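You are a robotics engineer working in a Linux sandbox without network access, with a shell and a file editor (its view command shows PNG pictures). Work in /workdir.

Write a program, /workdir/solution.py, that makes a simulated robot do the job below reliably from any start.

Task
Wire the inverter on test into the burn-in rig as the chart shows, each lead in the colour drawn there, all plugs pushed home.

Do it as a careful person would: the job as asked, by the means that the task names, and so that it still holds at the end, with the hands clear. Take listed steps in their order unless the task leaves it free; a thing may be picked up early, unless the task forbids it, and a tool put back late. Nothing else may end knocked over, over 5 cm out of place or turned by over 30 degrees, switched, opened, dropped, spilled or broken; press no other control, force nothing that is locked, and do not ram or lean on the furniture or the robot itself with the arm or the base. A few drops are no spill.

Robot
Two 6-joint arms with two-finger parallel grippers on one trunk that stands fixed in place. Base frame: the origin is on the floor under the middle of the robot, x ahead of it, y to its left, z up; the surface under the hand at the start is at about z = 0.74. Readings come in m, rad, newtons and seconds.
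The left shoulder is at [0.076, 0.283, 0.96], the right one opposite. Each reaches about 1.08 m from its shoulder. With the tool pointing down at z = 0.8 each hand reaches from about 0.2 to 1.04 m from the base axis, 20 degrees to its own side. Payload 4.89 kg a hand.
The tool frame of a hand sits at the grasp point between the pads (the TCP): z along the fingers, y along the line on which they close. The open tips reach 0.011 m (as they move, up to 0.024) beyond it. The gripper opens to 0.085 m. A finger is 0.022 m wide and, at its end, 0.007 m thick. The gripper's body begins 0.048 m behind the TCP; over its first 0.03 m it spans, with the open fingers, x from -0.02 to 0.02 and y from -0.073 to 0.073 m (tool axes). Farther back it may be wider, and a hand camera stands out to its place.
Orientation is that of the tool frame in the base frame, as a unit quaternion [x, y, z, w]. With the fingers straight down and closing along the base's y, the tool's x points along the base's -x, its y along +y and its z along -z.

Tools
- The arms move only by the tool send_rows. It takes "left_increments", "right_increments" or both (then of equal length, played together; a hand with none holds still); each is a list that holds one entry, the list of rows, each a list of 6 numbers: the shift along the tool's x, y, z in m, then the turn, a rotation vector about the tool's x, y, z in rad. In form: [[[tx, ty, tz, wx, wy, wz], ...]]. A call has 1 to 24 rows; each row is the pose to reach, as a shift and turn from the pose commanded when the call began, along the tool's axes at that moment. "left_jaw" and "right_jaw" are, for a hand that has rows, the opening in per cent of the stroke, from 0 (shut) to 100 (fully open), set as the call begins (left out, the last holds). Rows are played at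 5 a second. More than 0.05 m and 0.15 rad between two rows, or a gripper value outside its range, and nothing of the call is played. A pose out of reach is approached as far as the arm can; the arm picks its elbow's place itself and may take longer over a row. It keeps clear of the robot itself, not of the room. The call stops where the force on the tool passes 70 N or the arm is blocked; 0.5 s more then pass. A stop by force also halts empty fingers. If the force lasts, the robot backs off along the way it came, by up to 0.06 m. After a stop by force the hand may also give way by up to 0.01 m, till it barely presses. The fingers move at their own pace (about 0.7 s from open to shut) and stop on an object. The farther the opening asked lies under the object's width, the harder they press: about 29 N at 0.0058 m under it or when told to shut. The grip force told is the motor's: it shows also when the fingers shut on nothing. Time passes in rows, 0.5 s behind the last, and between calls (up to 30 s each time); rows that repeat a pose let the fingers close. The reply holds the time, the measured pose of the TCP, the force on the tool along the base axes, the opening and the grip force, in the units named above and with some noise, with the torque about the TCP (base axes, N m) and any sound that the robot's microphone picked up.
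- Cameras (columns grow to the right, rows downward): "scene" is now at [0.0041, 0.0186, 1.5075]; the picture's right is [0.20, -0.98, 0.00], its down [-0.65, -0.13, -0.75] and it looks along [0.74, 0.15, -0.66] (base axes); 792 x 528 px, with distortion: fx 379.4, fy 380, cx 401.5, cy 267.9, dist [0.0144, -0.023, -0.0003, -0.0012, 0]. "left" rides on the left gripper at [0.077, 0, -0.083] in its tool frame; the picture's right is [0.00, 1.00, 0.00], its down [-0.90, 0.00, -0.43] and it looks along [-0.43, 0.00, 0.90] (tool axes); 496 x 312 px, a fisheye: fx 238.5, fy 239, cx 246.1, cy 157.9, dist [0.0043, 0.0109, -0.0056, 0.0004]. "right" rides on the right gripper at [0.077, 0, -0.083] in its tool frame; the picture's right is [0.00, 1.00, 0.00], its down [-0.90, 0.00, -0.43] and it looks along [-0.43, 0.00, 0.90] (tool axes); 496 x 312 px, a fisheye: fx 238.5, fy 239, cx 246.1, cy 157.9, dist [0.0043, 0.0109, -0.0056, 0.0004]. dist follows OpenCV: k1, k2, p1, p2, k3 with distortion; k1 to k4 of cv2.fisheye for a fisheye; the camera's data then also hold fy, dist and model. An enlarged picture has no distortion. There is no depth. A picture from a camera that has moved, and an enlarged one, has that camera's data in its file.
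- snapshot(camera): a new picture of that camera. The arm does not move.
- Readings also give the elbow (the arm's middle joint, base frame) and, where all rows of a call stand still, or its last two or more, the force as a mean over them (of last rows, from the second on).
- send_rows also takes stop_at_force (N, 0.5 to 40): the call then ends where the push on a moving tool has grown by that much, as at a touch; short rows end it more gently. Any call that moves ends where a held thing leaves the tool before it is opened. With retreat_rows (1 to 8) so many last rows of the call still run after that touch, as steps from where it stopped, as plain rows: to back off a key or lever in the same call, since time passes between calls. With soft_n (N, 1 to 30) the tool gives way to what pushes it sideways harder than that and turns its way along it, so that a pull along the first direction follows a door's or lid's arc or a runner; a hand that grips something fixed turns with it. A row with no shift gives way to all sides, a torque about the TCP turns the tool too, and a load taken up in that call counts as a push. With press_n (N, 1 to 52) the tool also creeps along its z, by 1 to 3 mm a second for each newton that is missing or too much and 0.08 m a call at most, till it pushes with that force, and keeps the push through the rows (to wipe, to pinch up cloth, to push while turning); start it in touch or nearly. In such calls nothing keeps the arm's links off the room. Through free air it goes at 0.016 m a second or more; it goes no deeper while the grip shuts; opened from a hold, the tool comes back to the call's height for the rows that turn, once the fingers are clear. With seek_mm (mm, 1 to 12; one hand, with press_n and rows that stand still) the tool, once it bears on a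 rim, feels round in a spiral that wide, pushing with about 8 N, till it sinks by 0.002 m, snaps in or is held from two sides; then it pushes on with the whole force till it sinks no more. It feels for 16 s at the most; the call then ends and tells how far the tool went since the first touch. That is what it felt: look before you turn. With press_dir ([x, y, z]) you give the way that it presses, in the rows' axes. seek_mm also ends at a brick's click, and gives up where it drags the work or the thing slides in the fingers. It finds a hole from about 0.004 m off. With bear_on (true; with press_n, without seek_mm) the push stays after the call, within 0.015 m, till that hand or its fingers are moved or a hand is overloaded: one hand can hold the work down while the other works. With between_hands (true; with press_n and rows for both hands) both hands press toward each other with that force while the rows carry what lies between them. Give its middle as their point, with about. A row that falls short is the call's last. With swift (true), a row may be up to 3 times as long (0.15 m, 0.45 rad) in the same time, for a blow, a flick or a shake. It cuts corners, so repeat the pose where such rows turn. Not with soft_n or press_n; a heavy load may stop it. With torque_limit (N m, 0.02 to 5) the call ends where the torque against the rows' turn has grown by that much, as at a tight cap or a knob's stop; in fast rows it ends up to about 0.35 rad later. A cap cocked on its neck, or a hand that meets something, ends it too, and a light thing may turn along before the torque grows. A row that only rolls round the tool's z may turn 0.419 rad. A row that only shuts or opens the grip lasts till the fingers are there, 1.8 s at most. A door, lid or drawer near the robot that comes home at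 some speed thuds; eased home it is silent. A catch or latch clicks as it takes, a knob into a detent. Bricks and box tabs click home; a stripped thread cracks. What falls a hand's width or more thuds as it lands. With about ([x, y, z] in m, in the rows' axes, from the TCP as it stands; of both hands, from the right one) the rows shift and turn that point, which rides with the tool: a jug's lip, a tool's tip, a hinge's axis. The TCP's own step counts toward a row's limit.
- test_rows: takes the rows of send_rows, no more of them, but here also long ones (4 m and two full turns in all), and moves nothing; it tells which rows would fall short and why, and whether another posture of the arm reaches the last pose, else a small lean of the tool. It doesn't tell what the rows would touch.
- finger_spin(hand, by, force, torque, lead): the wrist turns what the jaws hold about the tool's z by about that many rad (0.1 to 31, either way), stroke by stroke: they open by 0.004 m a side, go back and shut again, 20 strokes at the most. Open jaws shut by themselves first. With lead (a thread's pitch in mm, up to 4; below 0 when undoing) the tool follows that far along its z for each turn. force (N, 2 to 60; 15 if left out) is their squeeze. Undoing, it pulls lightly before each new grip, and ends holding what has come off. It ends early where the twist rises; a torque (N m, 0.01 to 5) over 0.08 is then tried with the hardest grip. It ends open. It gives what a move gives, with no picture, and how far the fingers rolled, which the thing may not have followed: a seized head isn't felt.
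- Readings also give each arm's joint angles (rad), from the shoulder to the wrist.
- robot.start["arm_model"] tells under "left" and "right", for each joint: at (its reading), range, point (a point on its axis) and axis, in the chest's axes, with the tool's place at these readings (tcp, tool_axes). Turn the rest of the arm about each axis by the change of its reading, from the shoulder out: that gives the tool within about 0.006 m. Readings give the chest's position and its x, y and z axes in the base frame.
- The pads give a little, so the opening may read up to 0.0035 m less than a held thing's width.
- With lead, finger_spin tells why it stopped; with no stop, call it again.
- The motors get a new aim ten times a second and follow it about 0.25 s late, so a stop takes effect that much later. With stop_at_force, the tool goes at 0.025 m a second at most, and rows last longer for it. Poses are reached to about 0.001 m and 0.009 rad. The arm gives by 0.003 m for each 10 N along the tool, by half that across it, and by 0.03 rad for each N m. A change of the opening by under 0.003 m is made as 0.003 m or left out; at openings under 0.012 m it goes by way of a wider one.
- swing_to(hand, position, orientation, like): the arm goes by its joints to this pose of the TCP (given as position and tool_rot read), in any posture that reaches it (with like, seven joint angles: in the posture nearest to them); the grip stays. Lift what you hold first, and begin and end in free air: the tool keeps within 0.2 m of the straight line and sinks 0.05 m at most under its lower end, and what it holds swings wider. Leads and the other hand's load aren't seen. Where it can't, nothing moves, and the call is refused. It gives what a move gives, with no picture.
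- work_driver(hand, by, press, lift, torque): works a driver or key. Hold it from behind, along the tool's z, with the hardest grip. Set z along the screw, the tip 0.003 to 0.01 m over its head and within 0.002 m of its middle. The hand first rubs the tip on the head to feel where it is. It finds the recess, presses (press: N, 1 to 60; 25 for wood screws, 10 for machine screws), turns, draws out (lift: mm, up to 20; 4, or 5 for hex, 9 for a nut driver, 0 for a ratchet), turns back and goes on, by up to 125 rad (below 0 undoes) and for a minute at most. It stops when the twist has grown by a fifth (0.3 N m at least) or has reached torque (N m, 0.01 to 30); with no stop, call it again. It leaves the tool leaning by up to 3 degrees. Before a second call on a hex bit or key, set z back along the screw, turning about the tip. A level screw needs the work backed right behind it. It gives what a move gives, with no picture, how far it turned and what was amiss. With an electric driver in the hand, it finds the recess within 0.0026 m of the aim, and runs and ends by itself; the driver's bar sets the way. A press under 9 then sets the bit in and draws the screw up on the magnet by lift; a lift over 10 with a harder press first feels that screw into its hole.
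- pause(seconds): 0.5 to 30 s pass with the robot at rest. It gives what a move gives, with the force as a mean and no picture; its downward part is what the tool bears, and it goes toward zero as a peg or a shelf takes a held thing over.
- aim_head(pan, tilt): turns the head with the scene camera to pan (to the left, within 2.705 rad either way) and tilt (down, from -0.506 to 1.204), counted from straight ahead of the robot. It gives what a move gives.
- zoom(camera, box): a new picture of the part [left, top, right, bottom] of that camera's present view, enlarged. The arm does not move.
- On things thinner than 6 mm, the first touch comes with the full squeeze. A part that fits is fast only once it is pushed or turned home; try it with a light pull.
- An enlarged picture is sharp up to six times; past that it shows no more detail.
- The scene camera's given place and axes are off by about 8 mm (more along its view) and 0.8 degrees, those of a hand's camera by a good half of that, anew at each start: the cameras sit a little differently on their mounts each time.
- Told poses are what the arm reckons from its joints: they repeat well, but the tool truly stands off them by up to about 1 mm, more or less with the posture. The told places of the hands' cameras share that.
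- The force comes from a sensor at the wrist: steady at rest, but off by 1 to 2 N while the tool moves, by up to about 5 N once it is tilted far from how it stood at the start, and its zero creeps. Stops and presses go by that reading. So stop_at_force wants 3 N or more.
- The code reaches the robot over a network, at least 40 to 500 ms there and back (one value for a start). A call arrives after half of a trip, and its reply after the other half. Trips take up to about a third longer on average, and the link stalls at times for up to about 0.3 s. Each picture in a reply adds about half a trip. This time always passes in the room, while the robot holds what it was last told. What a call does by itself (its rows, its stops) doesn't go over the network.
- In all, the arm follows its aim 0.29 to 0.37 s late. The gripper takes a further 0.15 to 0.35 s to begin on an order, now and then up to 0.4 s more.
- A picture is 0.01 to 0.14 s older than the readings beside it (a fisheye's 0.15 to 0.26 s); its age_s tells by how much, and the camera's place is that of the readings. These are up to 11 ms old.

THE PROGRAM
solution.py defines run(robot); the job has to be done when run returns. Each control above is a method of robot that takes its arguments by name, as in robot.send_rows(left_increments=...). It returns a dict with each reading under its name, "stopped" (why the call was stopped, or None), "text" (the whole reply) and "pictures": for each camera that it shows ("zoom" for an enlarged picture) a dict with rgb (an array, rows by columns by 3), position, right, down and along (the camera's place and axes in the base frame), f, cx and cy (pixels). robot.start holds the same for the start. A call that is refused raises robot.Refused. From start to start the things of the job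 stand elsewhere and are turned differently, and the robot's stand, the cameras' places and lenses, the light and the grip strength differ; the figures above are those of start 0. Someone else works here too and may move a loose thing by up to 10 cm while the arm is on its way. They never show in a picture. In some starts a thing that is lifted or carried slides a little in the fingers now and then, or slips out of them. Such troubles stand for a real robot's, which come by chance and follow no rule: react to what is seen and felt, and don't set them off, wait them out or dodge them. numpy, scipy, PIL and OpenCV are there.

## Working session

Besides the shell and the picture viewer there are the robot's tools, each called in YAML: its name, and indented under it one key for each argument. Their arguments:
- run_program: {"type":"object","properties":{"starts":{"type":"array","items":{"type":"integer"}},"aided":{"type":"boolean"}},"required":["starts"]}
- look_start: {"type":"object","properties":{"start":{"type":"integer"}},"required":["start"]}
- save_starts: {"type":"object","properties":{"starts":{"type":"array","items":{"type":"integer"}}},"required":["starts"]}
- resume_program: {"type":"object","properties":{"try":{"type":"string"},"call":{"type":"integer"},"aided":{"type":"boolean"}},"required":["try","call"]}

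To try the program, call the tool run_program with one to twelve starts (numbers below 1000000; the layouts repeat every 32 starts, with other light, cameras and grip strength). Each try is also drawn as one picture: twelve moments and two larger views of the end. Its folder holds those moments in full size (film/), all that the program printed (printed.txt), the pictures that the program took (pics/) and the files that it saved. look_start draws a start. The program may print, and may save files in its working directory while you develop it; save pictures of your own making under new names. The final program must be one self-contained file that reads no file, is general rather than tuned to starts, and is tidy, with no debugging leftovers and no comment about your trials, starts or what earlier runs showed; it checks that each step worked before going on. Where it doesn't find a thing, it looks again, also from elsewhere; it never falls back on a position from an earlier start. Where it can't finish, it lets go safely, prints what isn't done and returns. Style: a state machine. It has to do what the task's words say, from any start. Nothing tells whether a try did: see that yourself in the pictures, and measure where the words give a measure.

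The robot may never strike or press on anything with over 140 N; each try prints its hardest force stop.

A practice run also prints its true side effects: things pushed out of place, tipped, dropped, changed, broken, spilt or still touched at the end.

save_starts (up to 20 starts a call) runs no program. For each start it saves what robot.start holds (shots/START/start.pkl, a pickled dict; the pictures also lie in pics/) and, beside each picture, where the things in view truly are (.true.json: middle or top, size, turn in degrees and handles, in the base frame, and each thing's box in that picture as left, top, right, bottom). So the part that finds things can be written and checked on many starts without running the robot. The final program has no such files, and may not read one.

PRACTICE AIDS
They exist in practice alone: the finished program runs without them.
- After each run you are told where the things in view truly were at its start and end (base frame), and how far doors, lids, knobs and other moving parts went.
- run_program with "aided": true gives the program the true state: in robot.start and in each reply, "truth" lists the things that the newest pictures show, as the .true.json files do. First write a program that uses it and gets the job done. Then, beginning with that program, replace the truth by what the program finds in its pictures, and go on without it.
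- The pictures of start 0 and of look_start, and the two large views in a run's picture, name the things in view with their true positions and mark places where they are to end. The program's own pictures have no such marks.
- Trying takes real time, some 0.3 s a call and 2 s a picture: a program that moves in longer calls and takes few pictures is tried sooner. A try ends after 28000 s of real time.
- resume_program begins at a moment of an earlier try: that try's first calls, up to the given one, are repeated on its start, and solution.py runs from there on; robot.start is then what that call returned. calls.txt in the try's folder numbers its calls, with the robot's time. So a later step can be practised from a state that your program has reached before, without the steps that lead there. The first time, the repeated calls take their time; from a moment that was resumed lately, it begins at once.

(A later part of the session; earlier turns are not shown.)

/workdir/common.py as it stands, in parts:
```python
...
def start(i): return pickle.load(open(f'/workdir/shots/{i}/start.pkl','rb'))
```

```bash
cd /workdir && cat dev.py dbg.py common.py mont.py t4.py t5.py t6.py; cat solution.py; ls runs
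```

```text
import numpy as np, pickle, os, time
from scipy.spatial.transform import Rotation as Rot
def pose(r,h): return np.array(r[h+'_position']), Rot.from_quat(r[h+'_tool_rot']).as_matrix()
def orient(tilt,yaw=0):
    return Rot.from_euler('z',yaw).as_matrix()@Rot.from_euler('y',-tilt).as_matrix()@np.diag([-1.,1,-1])
class B:
    def __init__(s,robot): s.robot=robot; s.r=robot.start; s.log=[]; s.quiet=False
    def call(s,name,**k):
        t=time.time()
        r=getattr(s.robot,name)(**k)
        h='left' if 'left_increments' in k else 'right'
        if 'left_position' in r:
            s.r=r
            known=('clock','left_','right_','chest','head','left joints','right joints')
            print(len(s.log)+1,name,{a:b for a,b in k.items() if 'incr' not in a},'t',r['clock'],'real',round(time.time()-t,1),r[h+'_position'],r[h+'_tool_rot'],'F',r[h+'_ft_force'],'w',r[h+'_width'],r[h+'_gripper_force'],r['stopped'],[l for l in r['text'].split('\n') if not l.startswith(known)])
        s.log.append((name,k,r))
        return r
    def move(s,h,p,R,jaw=None,step=0.04,hold=1,**k):
        p0,R0=pose(s.r,h)
        d=R0.T@(np.array(p)-p0); w=Rot.from_matrix(R0.T@R).as_rotvec()
        n=int(max(1,np.ceil(np.linalg.norm(d)/step),np.ceil(np.linalg.norm(w)/0.12)))
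        rows=[[*(d*i/n),*(w*i/n)] for i in range(1,n+1)]
        rows+=[rows[-1]]*hold
        k[h+'_increments']=[[list(map(float,x)) for x in rows]]
        if jaw is not None:k[h+'_jaw']=jaw
        return s.call('send_rows',**k)
    def still(s,h,n=4,jaw=None,**k):
        k[h+'_increments']=[[[0.]*6]*n]
        if jaw is not None:k[h+'_jaw']=jaw
        return s.call('send_rows',**k)
    def zoom(s,c,box): return s.call('zoom',camera=c,box=box)['pictures']['zoom']
    def save(s): pickle.dump(s.log,open('log.pkl','wb'))
from core import *
from PIL import Image
def draw(view,plug,reach=0.0008,scale=2,marks=()):
    im=cv2.resize(view.rgb.astype(np.uint8),None,fx=scale,fy=scale,interpolation=cv2.INTER_CUBIC)
    def px(P): return (view.pixels(P)+0.5)*scale-0.5
    if plug is not None:
        P,N,_=outline(plug,view.eye)
        for q in px(P): cv2.circle(im,tuple(np.rint(q).astype(int)),2,(255,255,0),-1)
        P,N,o=plug_edges(view,plug,reach)
        for q in px(P+N*o[:,None]): cv2.circle(im,tuple(np.rint(q).astype(int)),4,(0,255,255),1)
        cv2.drawMarker(im,tuple(np.rint(px(plug.at(TIP))).astype(int)),(255,0,255),0,14,1)
    for m in marks:
        if m is not None: cv2.drawMarker(im,tuple(np.rint(px(m)).astype(int)),(0,255,0),0,14,1)
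    return im
import numpy as np, cv2, pickle, json
def proj(p,P):
    P=np.atleast_2d(P).astype(float)-np.array(p['position'])
    X=np.stack([P@np.array(p['right']),P@np.array(p['down']),P@np.array(p['along'])],-1)
    f=p['f'];fy=p.get('fy',f);d=p.get('dist',None)
    x=X[...,0]/X[...,2];y=X[...,1]/X[...,2]
    if p.get('model')=='fisheye':
        r=np.hypot(X[...,0],X[...,1]);t=np.arctan2(r,X[...,2]);t2=t*t
        td=t*(1+t2*(d[0]+t2*(d[1]+t2*(d[2]+t2*d[3]))))
        x=X[...,0]/np.maximum(r,1e-12)*td;y=X[...,1]/np.maximum(r,1e-12)*td
    elif p.get('model')=='radial':
        r2=x*x+y*y;k=1+r2*(d[0]+r2*(d[1]+r2*d[4]))
        x,y=x*k+2*d[2]*x*y+d[3]*(r2+2*x*x),y*k+d[2]*(r2+2*y*y)+2*d[3]*x*y
    return np.stack([x*f+p['cx'],y*fy+p['cy']],-1)
def ortho(p,z,x0,x1,y0,y1,res):
    xs=np.arange(x1,x0,-res);ys=np.arange(y1,y0,-res)
    X,Y=np.meshgrid(xs,ys,indexing='ij')
    uv=proj(p,np.stack([X,Y,np.full_like(X,z)],-1)).astype(np.float32)
    return cv2.remap(p['rgb'],uv[...,0],uv[...,1],cv2.INTER_CUBIC)
def start(i): return pickle.load(open(f'/workdir/shots/{i}/start.pkl','rb'))
import sys
from PIL import Image, ImageDraw
def mont(files,out,W=1600,scale=1):
    ims=[Image.open(f).convert('RGB') for f in files]
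    ims=[i.resize((int(i.width*scale),int(i.height*scale)),Image.LANCZOS) for i in ims]
    x=y=h=0;pos=[]
    for i in ims:
        if x+i.width>W and x>0:x=0;y+=h;h=0
        pos.append((x,y));x+=i.width;h=max(h,i.height)
    o=Image.new('RGB',(max(p[0]+i.width for p,i in zip(pos,ims)),y+h))
    for p,i,f in zip(pos,ims,files):
        o.paste(i,p);ImageDraw.Draw(o).text((p[0]+3,p[1]+3),f.split('/')[-1][:-4],fill=(255,255,0))
    o.save(out)
if __name__=='__main__': mont(sys.argv[3:],'/workdir/v/a.png',int(sys.argv[1]),float(sys.argv[2]))
from core import *; import pickle,time
from PIL import Image
np.set_printoptions(precision=4,suppress=True,linewidth=150)
L=pickle.load(open('runs/004_start0/log.pkl','rb'))
Z=[(k['camera'],r['pictures']['zoom']) for n,k,r in L if n=='zoom']
def sight(v,rig,hh,st,sl):
    m=match_discs(find_discs(v,rig,hh),rig,st,sl); return v,{k:v.pixels(p) for k,p in m.items()}
v=View(Z[0][1],np.zeros(6)); g=Rig(np.array([0.83,0,0.782]))
t=time.time(); s=sight(v,g,0.12,0.25,0.4); print(list(s[1]),time.time()-t)
rig,fix,e=adjust([s],g,[0.3,0.3,0.005,0.1],[0.006,0.01]); print(rig,fix,e)
rigs={};fixes={}
for h in ('left','right'):
    S=[sight(View(p,np.zeros(6)),rig,0.04,0.12,0.05) for c,p in Z if c==h]; print([list(x[1]) for x in S])
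    S=[x for x in S if x[1]]
    rigs[h],fixes[h],e=adjust(S,rig,[0.03,0.03,0.01,0.05],[0.004,0.008]); print(rigs[h],fixes[h],e,rigs[h].sockets[2])
pickle.dump((rigs,fixes),open('cal0.pkl','wb'))
rig=rigs['left']
_,fix,e=adjust([s],rig,[1e-5]*4,[0.006,0.01]); print(fix,e)
t=time.time()
P=Plan([v],rig,rig.on_bench(-0.36,-0.56),rig.on_bench(0.03,0.56),0.001)
for c in COLOURS:
    ps=P.plugs(c)
    for p in ps:
        f,q=fit_plug([v],p,[0.003,0.003,0.0003,0.1,0.01])
        print(c,p.middle,round(np.degrees(p.yaw)),round(p.score,2),f.middle,round(np.degrees(f.yaw),1),q)
    print(np.array([P.links(p,ps) for p in ps]).round(1))
    if c in('blue','brown'):
        print([ (round(0.005*(pa.shape[1]-1),3)) for pa,y,sc in P.follow(ps[0],0.4) if np.linalg.norm(pa[sc.argmax(),-1]-ps[1].at(TAIL))<0.004])
print(time.time()-t)
col=dict(red=(255,0,0),black=(255,255,255),brown=(255,150,0),blue=(0,80,255),green=(0,255,0))
im=np.vstack([np.nan_to_num(P.rgb)[::-1,::-1]*200,sum(P.shares[c][...,None]*col[c] for c in COLOURS)[::-1,::-1]]).clip(0,255).astype(np.uint8)
Image.fromarray(im).save('v/a.png')
from dbg import *; import pickle,time
np.set_printoptions(precision=4,suppress=True,linewidth=150)
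rigs,fixes=pickle.load(open('cal0.pkl','rb')); rig=rigs['left']
L=pickle.load(open('runs/005_start0/log.pkl','rb'))
Z=[]
for n,k,r in L:
    if n=='zoom' and k['camera']=='left': Z.append((View(r['pictures']['zoom'],fixes['left']),last))
    elif 'left_position' in r:last=r
p=Plug('red',np.array([0.6565,0.285,0.748]),heading(np.radians(-26)))
ims=[]
f,q=fit_plug([Z[0][0]],p,[0.003,0.003,0.003,0.1,0.1]);print(f,q); ims.append(draw(Z[0][0],f)[100:700,250:750])
f,q=fit_plug([Z[1][0]],p,[0.003,0.003,0.003,0.1,0.1]);print(f,q)
f,q=fit_plug([Z[0][0],Z[1][0]],p,[0.003,0.003,0.003,0.1,0.1]);print(f,q)
f,q=fit_plug([Z[2][0]],p,[0.003,0.003,0.0001,0.1,0.001]);print(f,q)
v=Z[2][0]; loc=f.moved(v.axes.T,-v.axes.T@v.eye)
for i in (3,4,5,6):
    v=Z[i][0]; g=loc.moved(v.axes,v.eye)
    t=time.time()
    s=search_plug(v,g,np.arange(-0.008,0.0081,0.0005),np.arange(-0.004,0.0041,0.001),np.arange(-0.3,0.31,0.05)); t=time.time()-t
    f,q=fit_plug([v],g,[0.003,0.001,0.003,0.03,0.15],0.0015)
    f2,q2=fit_plug([v],s,[0.003,0.001,0.003,0.03,0.15],0.0015)
    print(i,'prior',g.middle,g.axis,'\n search',s.middle,s.axis,round(t,2),'\n fit',f.middle,f.axis,q,'\n fit2',f2.middle,f2.axis,q2)
    h=find_hole(v,rig,rig.sockets[2]); print('hole',h,rig.sockets[2])
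    if i in(4,5): ims.append(draw(v,f,marks=[h])[:,250:750])
o=np.zeros((992,1500,3),np.uint8)
for i,m in enumerate(ims): o[:m.shape[0],i*500:i*500+500]=m
Image.fromarray(o).save('v/a.png')
from dbg import *; import pickle,time
np.set_printoptions(precision=2,suppress=True,linewidth=170)
rigs,fixes=pickle.load(open('cal0.pkl','rb')); rig=rigs['left']
L=pickle.load(open('runs/005_start0/log.pkl','rb'))
Z=[View(r['pictures']['zoom'],fixes['left']) for n,k,r in L if n=='zoom' and k['camera']=='left']
L=pickle.load(open('runs/004_start0/log.pkl','rb'))
Y=[View(r['pictures']['zoom'],fixes['left']) for n,k,r in L if n=='zoom' and k['camera']=='left']
p=Plug('red',np.array([0.6565,0.285,0.748]),heading(np.radians(-26)))
f,q=fit_plug([Y[0],Y[1],Y[2],Z[0],Z[1]],p,[0.003,0.003,0.003,0.1,0.001]);print(f.middle*1000,q)
def offs(v,f):
    P,N,A=outline(f,v.eye); p,n,o=plug_edges(v,f,0.0008); out=np.full(len(P),np.nan)
    for a,b in zip(p,o): out[np.linalg.norm(P-a,axis=1).argmin()]=b
    return out.reshape(2,-1).mean(0)*1000
print(outline(f,Z[0].eye)[2][:29]*1000)
for v in (Y[0],Y[1],Y[2],Z[0],Z[1]): print(offs(v,f))
f,q=fit_plug([Z[2]],f,[0.00001,0.003,0.00001,0.1,0.0001]);print(f.middle*1000,q)
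v=Z[2]; loc=f.moved(v.axes.T,-v.axes.T@v.eye)
for v in Z[2:]: print(offs(v,loc.moved(v.axes,v.eye)))
import sys; sys.path.insert(0,'/workdir')
from dev import *
import io,contextlib
def run(robot):
    b=B(robot); h='left'
    b.r=robot.pause(seconds=0.5)
    p,R=pose(b.r,h)
    tip0=np.array([0.7705,p[1]-0.0,0.7832]); tip0=p+np.array([0.0413,0,-0.0223]); tt=R.T@(tip0-p)
    hole=np.array([0.783,0.183,0.782])
    def go(off,pitch=0,**k):
        Rn=orient(0.25+pitch); return b.move(h,hole+off-Rn@tt,Rn,**k)
    out=[]
    for dy,dz,pi in [(0,0.001,0),(0,0.0015,0),(0,0.002,0),(0,-0.001,0),(0,-0.0015,0),(0,-0.002,0),(0.001,0,0),(0.0015,0,0),(0.002,0,0),(-0.0015,0,0),(-0.002,0,0),(0,0,0.09),(0,0,-0.09),(0,0,0.18)]:
        with contextlib.redirect_stdout(io.StringIO()):
            go(np.array([-0.004,dy,dz]),pi); r0=go(np.array([-0.004,dy,dz]),pi)
            r=go(np.array([0.009,dy,dz]),pi,stop_at_force=9,step=0.002,hold=0)
            r=b.still(h,2)
            P,Q=pose(r,h); P0,Q0=pose(r0,h)
            go(np.array([-0.005,dy,dz]),pi,step=0.005)
        print(dy,dz,pi,'from',((P0+Q0@tt-hole)*1000).round(1),'to',((P+Q@tt-hole)*1000).round(1),r['left_ft_force'],r['left_wrist_torque'])
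    go(np.array([-0.002,0.002,0.0025]))
    b.zoom(h,[205,180,287,262])
    b.still(h,3,press_n=20,seek_mm=5,press_dir=[float(x) for x in orient(0.25).T@[1,0,0]])
    b.zoom(h,[205,180,287,262])
    b.save()
003_start0
004_start0
005_start0
006_start0
007_start0
008_start0
```

View /workdir/start0/pics/000_scene.png

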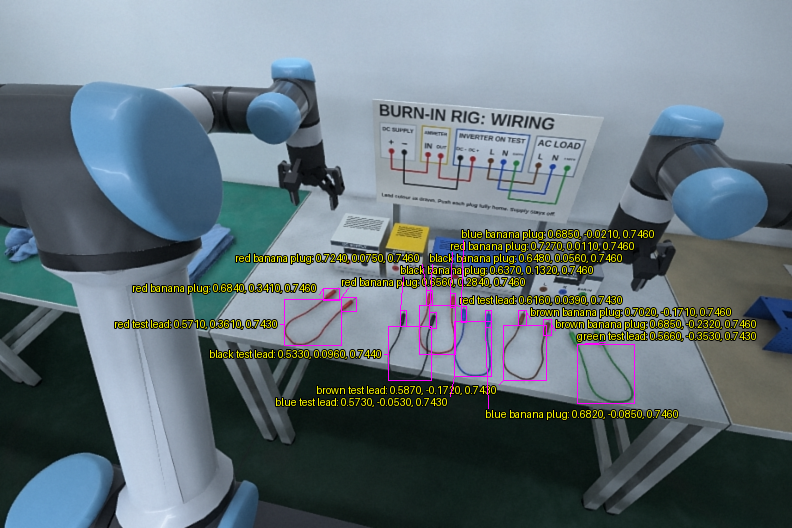

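```bash
cd /workdir && ls runs/004_start0/pics runs/005_start0/pics runs/006_start0/pics && cat runs/005_start0/printed.txt | cut -c1-260 && cat shots/0/*.true.json | head -c 3000
```

```text
runs/004_start0/pics:
000_left.json
000_left.png
000_right.json
000_right.png
000_scene.json
000_scene.png
005_zoom.json
005_zoom.png
007_zoom.json
007_zoom.png
009_zoom.json
009_zoom.png
012_zoom.json
012_zoom.png
014_zoom.json
014_zoom.png
017_zoom.json
017_zoom.png
019_zoom.json
019_zoom.png
021_zoom.json
021_zoom.png
025_zoom.json
025_zoom.png
027_zoom.json
027_zoom.png
030_zoom.json
030_zoom.png
032_zoom.json
032_zoom.png
035_zoom.json
035_zoom.png
037_zoom.json
037_zoom.png
039_zoom.json
039_zoom.png

runs/005_start0/pics:
000_left.json
000_left.png
000_right.json
000_right.png
000_scene.json
000_scene.png
006_zoom.json
006_zoom.png
011_zoom.json
011_zoom.png
013_zoom.json
013_zoom.png
014_zoom.json
014_zoom.png
016_zoom.json
016_zoom.png
017_zoom.json
017_zoom.png
021_zoom.json
021_zoom.png
022_zoom.json
022_zoom.png
023_zoom.json
023_zoom.png
027_right.json
027_right.png
028_zoom.json
028_zoom.png

runs/006_start0/pics:
024_zoom.json
024_zoom.png
027_zoom.json
027_zoom.png
031_zoom.json
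031_zoom.png
034_zoom.json
034_zoom.png
038_zoom.json
038_zoom.png
041_zoom.json
041_zoom.png
045_zoom.json
045_zoom.png
048_zoom.json
048_zoom.png
052_zoom.json
052_zoom.png
055_zoom.json
055_zoom.png
059_zoom.json
059_zoom.png
061_zoom.json
061_zoom.png
064_zoom.json
064_zoom.png
065_zoom.json
065_zoom.png
1 aim_head {'pan': 0.0, 'tilt': 0.72} t 1.2 real 0.9 [0.5629, -0.2585, 1.0274] [0.0, 1.0, 0.0, 0.0] F [0.2, 0.2, 0.0] w 0.0851 0.0 None []
2 send_rows {} t 3.5 real 1.5 [0.5498, -0.4999, 0.9996] [0.0, 1.0, 0.001, 0.0] F [0.8, -0.1, 0.1] w 0.0851 0.1 None []
3 send_rows {'left_jaw': 30} t 5.3 real 1.3 [0.6431, 0.2899, 0.8654] [0.222, 0.967, -0.028, 0.121] F [0.1, -0.4, 0.6] w 0.0259 0.0 None []
4 send_rows {} t 6.8 real 1.5 [0.644, 0.29, 0.7845] [0.226, 0.966, -0.028, 0.122] F [0.1, 0.1, -0.6] w 0.0259 0.1 None []
6 send_rows {'stop_at_force': 4} t 9.1 real 1.7 [0.6439, 0.2901, 0.7663] [0.221, 0.967, -0.028, 0.122] F [-0.2, 0.0, 0.3] w 0.0259 0.0 stopped in row 8 (left hand): the force on the tool changed by as much as was asked; the commanded pose now lies on the row's
7 send_rows {} t 10.3 real 0.9 [0.6439, 0.29, 0.7663] [0.221, 0.967, -0.028, 0.122] F [-0.4, 0.1, -0.3] w 0.0259 0.1 None []
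8 send_rows {} t 11.4 real 1.1 [0.6441, 0.2899, 0.7672] [0.221, 0.967, -0.028, 0.122] F [-0.3, 0.3, -0.2] w 0.0259 0.1 None []
10 send_rows {'left_jaw': 0} t 13.3 real 2.0 [0.6439, 0.29, 0.7682] [0.226, 0.966, -0.029, 0.122] F [0.2, 0.7, 0.4] w 0.0122 28.4 None []
13 send_rows {} t 15.0 real 3.1 [0.6441, 0.29, 0.8184] [0.222, 0.967, -0.028, 0.122] F [0.4, 0.2, -1.3] w 0.0122 28.6 None []
16 send_rows {} t 17.5 real 5.8 [0.7273, 0.1844, 0.8175] [0.001, 0.992, 0.001, 0.123] F [-0.6, -0.6, 0.0] w 0.0122 28.8 None []
17 send_rows {} t 18.6 real 2.4 [0.7287, 0.1844, 0.8057] [0.001, 0.992, 0.001, 0.123] F [-0.2, 0.0, -0.7] w 0.0122 28.3 None []
21 send_rows {} t 21.9 real 4.7 [0.6199, -0.0999, 0.9008] [-0.557, 0.817, 0.084, 0.123] F [0.5, -0.8, 0.2] w 0.0851 0.0 None []
22 send_rows {} t 23.8 real 3.7 [0.6892, 0.0306, 0.8297] [-0.587, 0.771, 0.148, 0.198] F [0.2, -1.1, 0.8] w 0.0851 0.1 None []cat: 'shots/0/*.true.json': No such file or directory
```

```bash
cd /workdir && python mont.py 1600 0.8 runs/004_start0/pics/005_zoom.png runs/004_start0/pics/007_zoom.png runs/004_start0/pics/012_zoom.png runs/005_start0/pics/006_zoom.png runs/005_start0/pics/011_zoom.png runs/005_start0/pics/013_zoom.png runs/005_start0/pics/016_zoom.png runs/005_start0/pics/021_zoom.png runs/005_start0/pics/022_zoom.png runs/005_start0/pics/023_zoom.png runs/005_start0/pics/028_zoom.png; ls shots/0 shots/0/pics; cat shots/0/pics/*scene*.true.json | head -c 1500
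```

```text
shots/0:
pics
start.pkl

shots/0/pics:
000_left.json
000_left.png
000_left.true.json
000_right.json
000_right.png
000_right.true.json
000_scene.json
000_scene.png
000_scene.true.json
{"time_s": 0.0, "things": [{"name": "red test lead", "centre": [0.571, 0.361, 0.743], "corners": [[0.66, 0.353, 0.746], [0.543, 0.415, 0.742], [0.509, 0.355, 0.742], [0.632, 0.296, 0.746]], "top_z": 0.746, "box": [284, 299, 341, 345]}, {"name": "red banana plug", "centre": [0.684, 0.341, 0.746], "size": [0.012, 0.012, 0.056], "yaw": -116.0, "tilt": 90, "foot_top_z": [0.74, 0.752], "box": [323, 288, 339, 300]}, {"name": "red banana plug", "centre": [0.656, 0.284, 0.746], "size": [0.012, 0.012, 0.056], "yaw": -116.0, "tilt": 90, "foot_top_z": [0.74, 0.752], "box": [341, 297, 356, 311]}, {"name": "black test lead", "centre": [0.533, 0.096, 0.744], "corners": [[0.621, 0.059, 0.746], [0.61, 0.132, 0.746], [0.474, 0.124, 0.741], [0.48, 0.065, 0.743]], "top_z": 0.746, "box": [388, 326, 431, 380]}, {"name": "black banana plug", "centre": [0.637, 0.132, 0.746], "size": [0.012, 0.012, 0.056], "yaw": -88.0, "tilt": 90, "foot_top_z": [0.74, 0.752], "box": [400, 310, 406, 326]}, {"name": "black banana plug", "centre": [0.648, 0.056, 0.746], "size": [0.012, 0.012, 0.056], "yaw": -97.0, "tilt": 90, "foot_top_z": [0.739, 0.753], "box": [429, 312, 436, 328]}, {"name": "red test lead", "centre": [0.616, 0.039, 0.743], "corners": [[0.7, 0.011, 0.746], [0.697, 0.075, 0.746], [0.56, 0.066, 0.742], [0.563, 0.002, 0.742]], "top_z": 0.746, "box": [419, 305, 455, 354]}, {"name": "red banana plug", "centre": [0.724, 0.075, 0.746], "size": [0.012, 0.012, 0.056], "yaw": -89.0, "tilt": 90, "foot_top_z": 
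```

View /workdir/v/a.png

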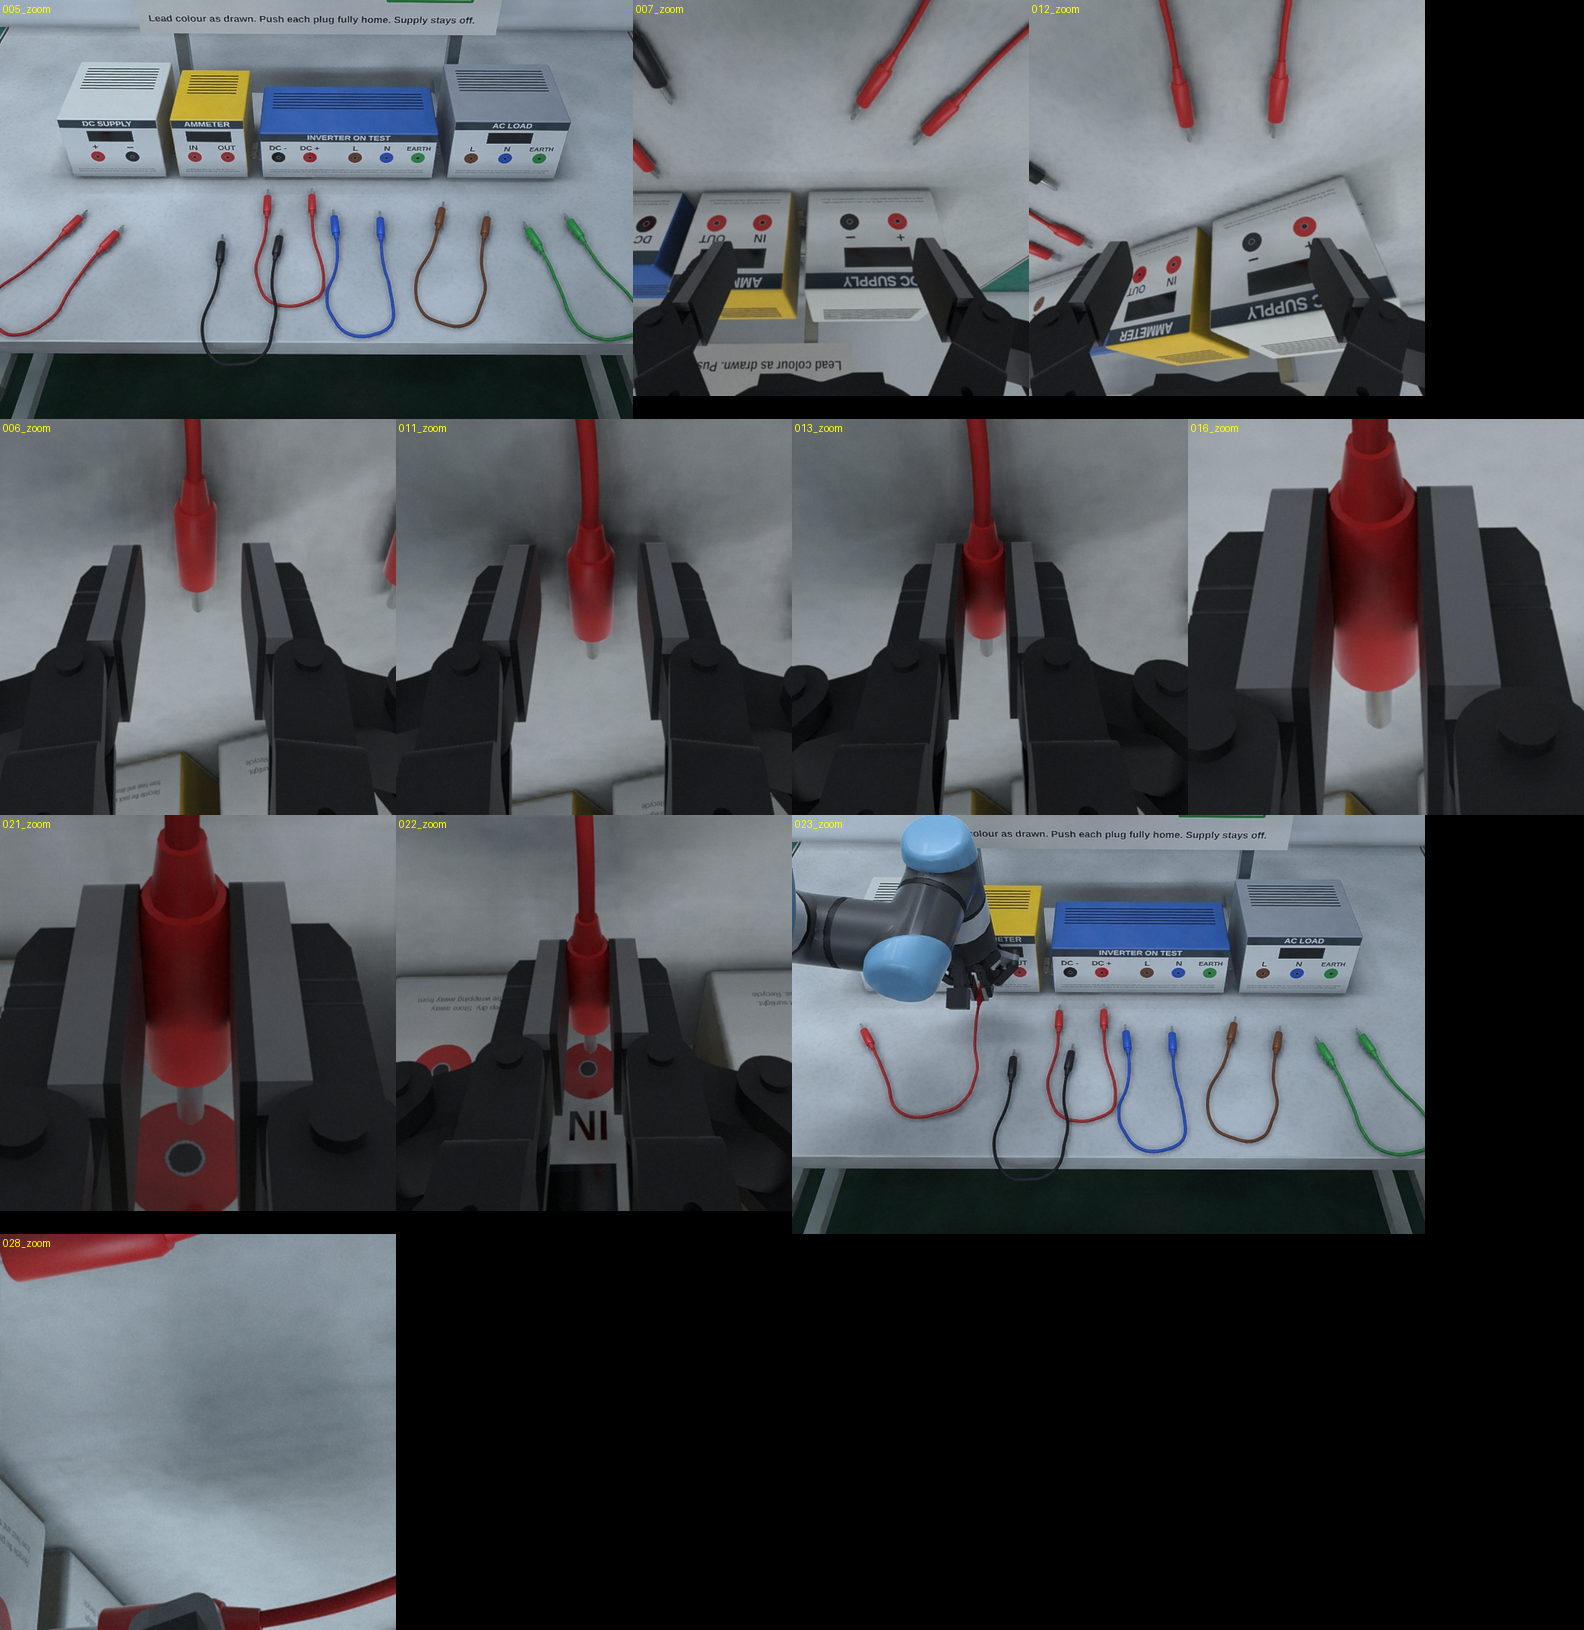

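```bash
cd /workdir && cat src/a_head.py src/b_vision.py > core.py && python t6.py; python - <<'E'
from common import *
s=start(0)
for j in s['arm_model']['left']['joints'] if 'joints' in s['arm_model']['left'] else s['arm_model']['left']: print(j)
print({k:v for k,v in s['pictures']['left'].items() if k!='rgb'})
print(s.keys())
E
python mont.py 1600 1.6 runs/005_start0/pics/014_zoom.png runs/005_start0/pics/017_zoom.png
```

```text
[656.91 285.14 747.42] 0.8068965517241379
[-27.   -26.   -25.   -24.   -23.   -22.   -16.   -13.55 -11.09  -8.64  -6.18  -3.73  -1.27   1.18   3.64   6.09   8.55  11.    12.    12.    12.    12.    12.    12.
  12.   -18.   -18.   -28.   -28.  ]
[ 0.03  0.01  0.02 -0.01 -0.04 -0.1  -0.2  -0.25 -0.23 -0.27 -0.35 -0.4  -0.41 -0.44 -0.51 -0.58 -0.54 -0.47  0.01 -0.03 -0.09 -0.14 -0.23 -0.28 -0.3   0.06 -0.04  0.02
 -0.11]
[ 0.02 -0.01 -0.02 -0.03 -0.07 -0.08 -0.32 -0.33 -0.33 -0.35 -0.38 -0.4  -0.37 -0.41 -0.44 -0.48 -0.52 -0.49 -0.18 -0.15 -0.18 -0.2  -0.25 -0.3  -0.36  0.52  0.37 -0.11
 -0.15]
[-0.07 -0.06  0.   -0.11 -0.14 -0.18 -0.27 -0.26 -0.31 -0.34 -0.34 -0.38   nan   nan   nan   nan   nan   nan  0.16  0.13  0.06 -0.01 -0.08 -0.18 -0.26 -0.04 -0.29 -0.15
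 -0.22]
[-0.06 -0.04 -0.07 -0.06 -0.06 -0.12 -0.15 -0.16 -0.2  -0.24 -0.28 -0.3  -0.33 -0.38 -0.46 -0.46 -0.53 -0.61 -0.02  0.02 -0.   -0.02 -0.03 -0.05 -0.19  0.03 -0.2   0.03
  0.05]
[-0.01 -0.03 -0.05 -0.03 -0.02   nan -0.12 -0.14 -0.13 -0.21 -0.31 -0.36 -0.4  -0.47 -0.45 -0.47 -0.6  -0.68  0.06  0.1   0.12  0.06  0.06 -0.01 -0.21   nan   nan  0.
  0.03]
[656.39 284.07 747.42] 0.46551724137931033
[-0.09 -0.09 -0.09 -0.08 -0.03   nan -0.5  -0.35 -0.2  -0.03  0.14   nan   nan   nan   nan   nan   nan   nan  0.2   0.24  0.22  0.18  0.16 -0.01 -0.23   nan -0.46 -0.12
 -0.1 ]
[-0.03  0.02 -0.   -0.    0.03   nan -0.43 -0.27 -0.14  0.06  0.37   nan   nan   nan   nan   nan   nan   nan  0.21  0.25  0.23  0.23  0.24   nan   nan   nan -0.48 -0.13
 -0.07]
[ 0.19  0.2   0.2   0.21  0.22  0.61 -0.44 -0.29 -0.14  0.06  0.33   nan   nan   nan   nan   nan   nan   nan  0.2   0.24  0.22  0.22  0.26   nan   nan -0.35 -0.46 -0.13
 -0.09]
[ 0.16  0.16  0.17  0.18  0.2   0.62 -0.44 -0.22 -0.02  0.09   nan   nan   nan   nan   nan   nan   nan -0.12  0.2   0.23  0.22  0.23  0.25  0.2    nan -0.34 -0.45 -0.15
 -0.09]
[ 0.1   0.1   0.12  0.14  0.16  0.59 -0.43 -0.32   nan  0.03  0.18   nan   nan   nan   nan   nan   nan   nan  0.19  0.2   0.2   0.2   0.21  0.1  -0.23 -0.38 -0.48 -0.17
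 -0.13]
at
range
point
axis
slides
tcp
tool_axes
{'position': array([0.6361, 0.3615, 1.0994]), 'right': array([0.0013, 1.    , 0.001 ]), 'down': array([ 0.9022, -0.0016,  0.4314]), 'along': array([ 4.314e-01,  3.000e-04, -9.022e-01]), 'f': 238.5, 'cx': 246.1, 'cy': 157.9, 'fy': 239.0, 'dist': array([ 0.0043,  0.0109, -0.0056,  0.0004]), 'model': 'fisheye', 'age_s': 0.189}
dict_keys(['stopped', 'text', 'clock', 'left_position', 'left_tool_rot', 'left_ft_force', 'left_wrist_torque', 'left_width', 'left_gripper_force', 'left_joint angles', 'left_elbow', 'right_position', 'right_tool_rot', 'right_ft_force', 'right_wrist_torque', 'right_width', 'right_gripper_force', 'right_joint angles', 'right_elbow', 'chest position', 'chest axes', 'head pan, tilt', 'pictures', 'arm_model'])
```

View /workdir/v/a.png

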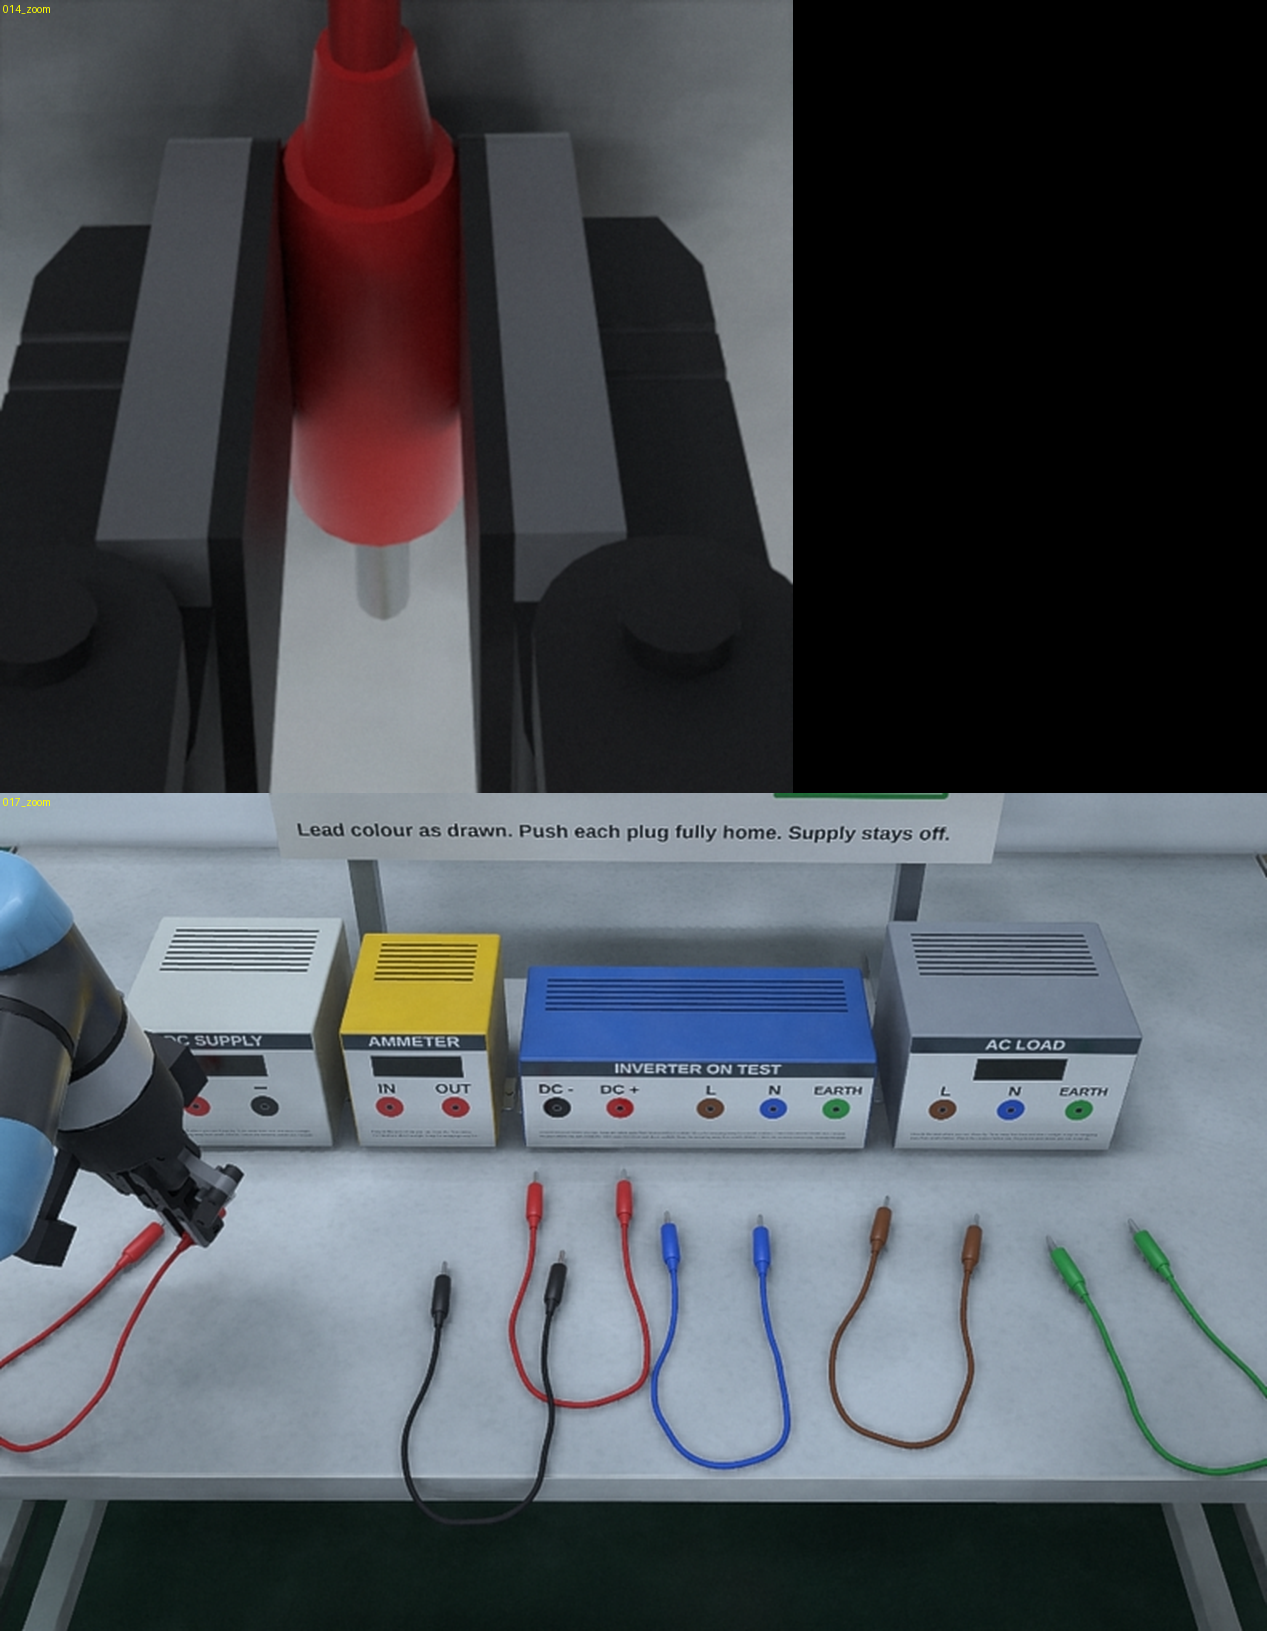

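```bash
cd /workdir && python - <<'E'
from common import *
import glob
s=start(0); a=s['arm_model']['left']; print(np.round(a['range'],2))
for i in range(32):
    s=start(i); T=json.load(open(f'shots/{i}/pics/000_scene.true.json'))['things']
    P=np.array([t['centre'] for t in T if 'plug' in t['name']])
    print(i,'z',P[:,2].min(),P[:,2].max(),'x',P[:,0].min(),P[:,0].max(),'y',P[:,1].min(),P[:,1].max(),s['left_position'],s['right_position'],s['chest position'],np.round(s['pictures']['scene']['position'],3)) if i%3==0 else None
print(s['text'][:600])
E
```

```text
[[-2.97  2.97]
 [-1.66  1.95]
 [ 0.    0.  ]
 [ 0.03  2.86]
 [-1.15  4.76]
 [-2.97  2.97]
 [-3.05  3.05]]
0 z 0.746 0.746 x 0.637 0.727 y -0.232 0.341 [0.7138, 0.3618, 1.0167] [0.5628, -0.2586, 1.0274] [0.0, -0.0, 0.9599] [0.004 0.019 1.508]
3 z 0.746 0.746 x 0.641 0.731 y -0.263 0.31 [0.5748, 0.2082, 1.1038] [0.5185, -0.2129, 1.0527] [0.0001, -0.0, 0.96] [-0.    -0.012  1.498]
6 z 0.746 0.746 x 0.703 0.804 y -0.129 0.358 [0.5692, 0.2254, 1.0375] [0.6704, -0.3012, 1.0458] [-0.0001, -0.0, 0.9601] [0.002 0.002 1.501]
9 z 0.746 0.746 x 0.689 0.797 y -0.332 0.237 [0.5296, 0.1826, 1.0233] [0.5066, -0.2386, 1.0864] [-0.0, -0.0001, 0.9601] [ 0.002 -0.011  1.501]
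12 z 0.746 0.746 x 0.685 0.789 y -0.213 0.354 [0.6093, 0.2744, 1.0989] [0.6056, -0.1948, 1.0762] [-0.0, 0.0002, 0.9597] [0.002 0.003 1.501]
15 z 0.746 0.746 x 0.684 0.786 y -0.2 0.344 [0.5524, 0.2372, 1.123] [0.6311, -0.3092, 1.0377] [-0.0001, -0.0001, 0.9601] [ 0.002 -0.002  1.501]
18 z 0.746 0.746 x 0.685 0.805 y -0.133 0.412 [0.5066, 0.24, 1.1147] [0.5421, -0.1413, 1.0839] [-0.0001, -0.0, 0.96] [0.002 0.007 1.501]
21 z 0.746 0.746 x 0.611 0.745 y -0.216 0.286 [0.616, 0.2069, 1.1207] [0.6093, -0.2773, 1.0576] [0.0001, -0.0, 0.9599] [ 0.002 -0.016  1.503]
24 z 0.746 0.746 x 0.732 0.832 y -0.251 0.279 [0.5882, 0.2936, 1.1091] [0.6391, -0.3712, 1.0306] [0.0001, 0.0001, 0.9599] [ 0.002 -0.011  1.501]
27 z 0.746 0.746 x 0.663 0.745 y -0.174 0.374 [0.5006, 0.2538, 1.0806] [0.6186, -0.2071, 1.0919] [0.0001, 0.0, 0.9599] [-0.002  0.011  1.495]
30 z 0.746 0.746 x 0.723 0.845 y -0.199 0.335 [0.5628, 0.2236, 1.1041] [0.5045, -0.2442, 1.0845] [0.0001, -0.0001, 0.9599] [0.004 0.003 1.504]
clock: 0.0
left_position: [0.6251, 0.368, 1.1045]
left_tool_rot: [0.0, 1.0, 0.0, 0.0]
left_ft_force: [0.0, 0.0, 0.0]
left_wrist_torque: [0.0, 0.0, 0.0]
left_width: 0.0852
left_gripper_force: 0.1
left_joint angles: [-0.147, 0.143, 0.0, 1.515, 1.658, 1.571, -0.147]
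left_elbow: [0.1209, 0.422, 1.3811]
right_position: [0.6291, -0.2618, 1.056]
right_tool_rot: [0.001, 1.0, -0.001, 0.0]
right_ft_force: [0.0, 0.0, 0.0]
right_wrist_torque: [0.0, 0.0, 0.0]
right_width: 0.0852
right_gripper_force: 0.1
right_joint angles: [0.044, 0.216, 0.0, 1.552, 1.768, 1.573, 0.045]
right_elbow: [0.151, -0.409, 1.3749]
```

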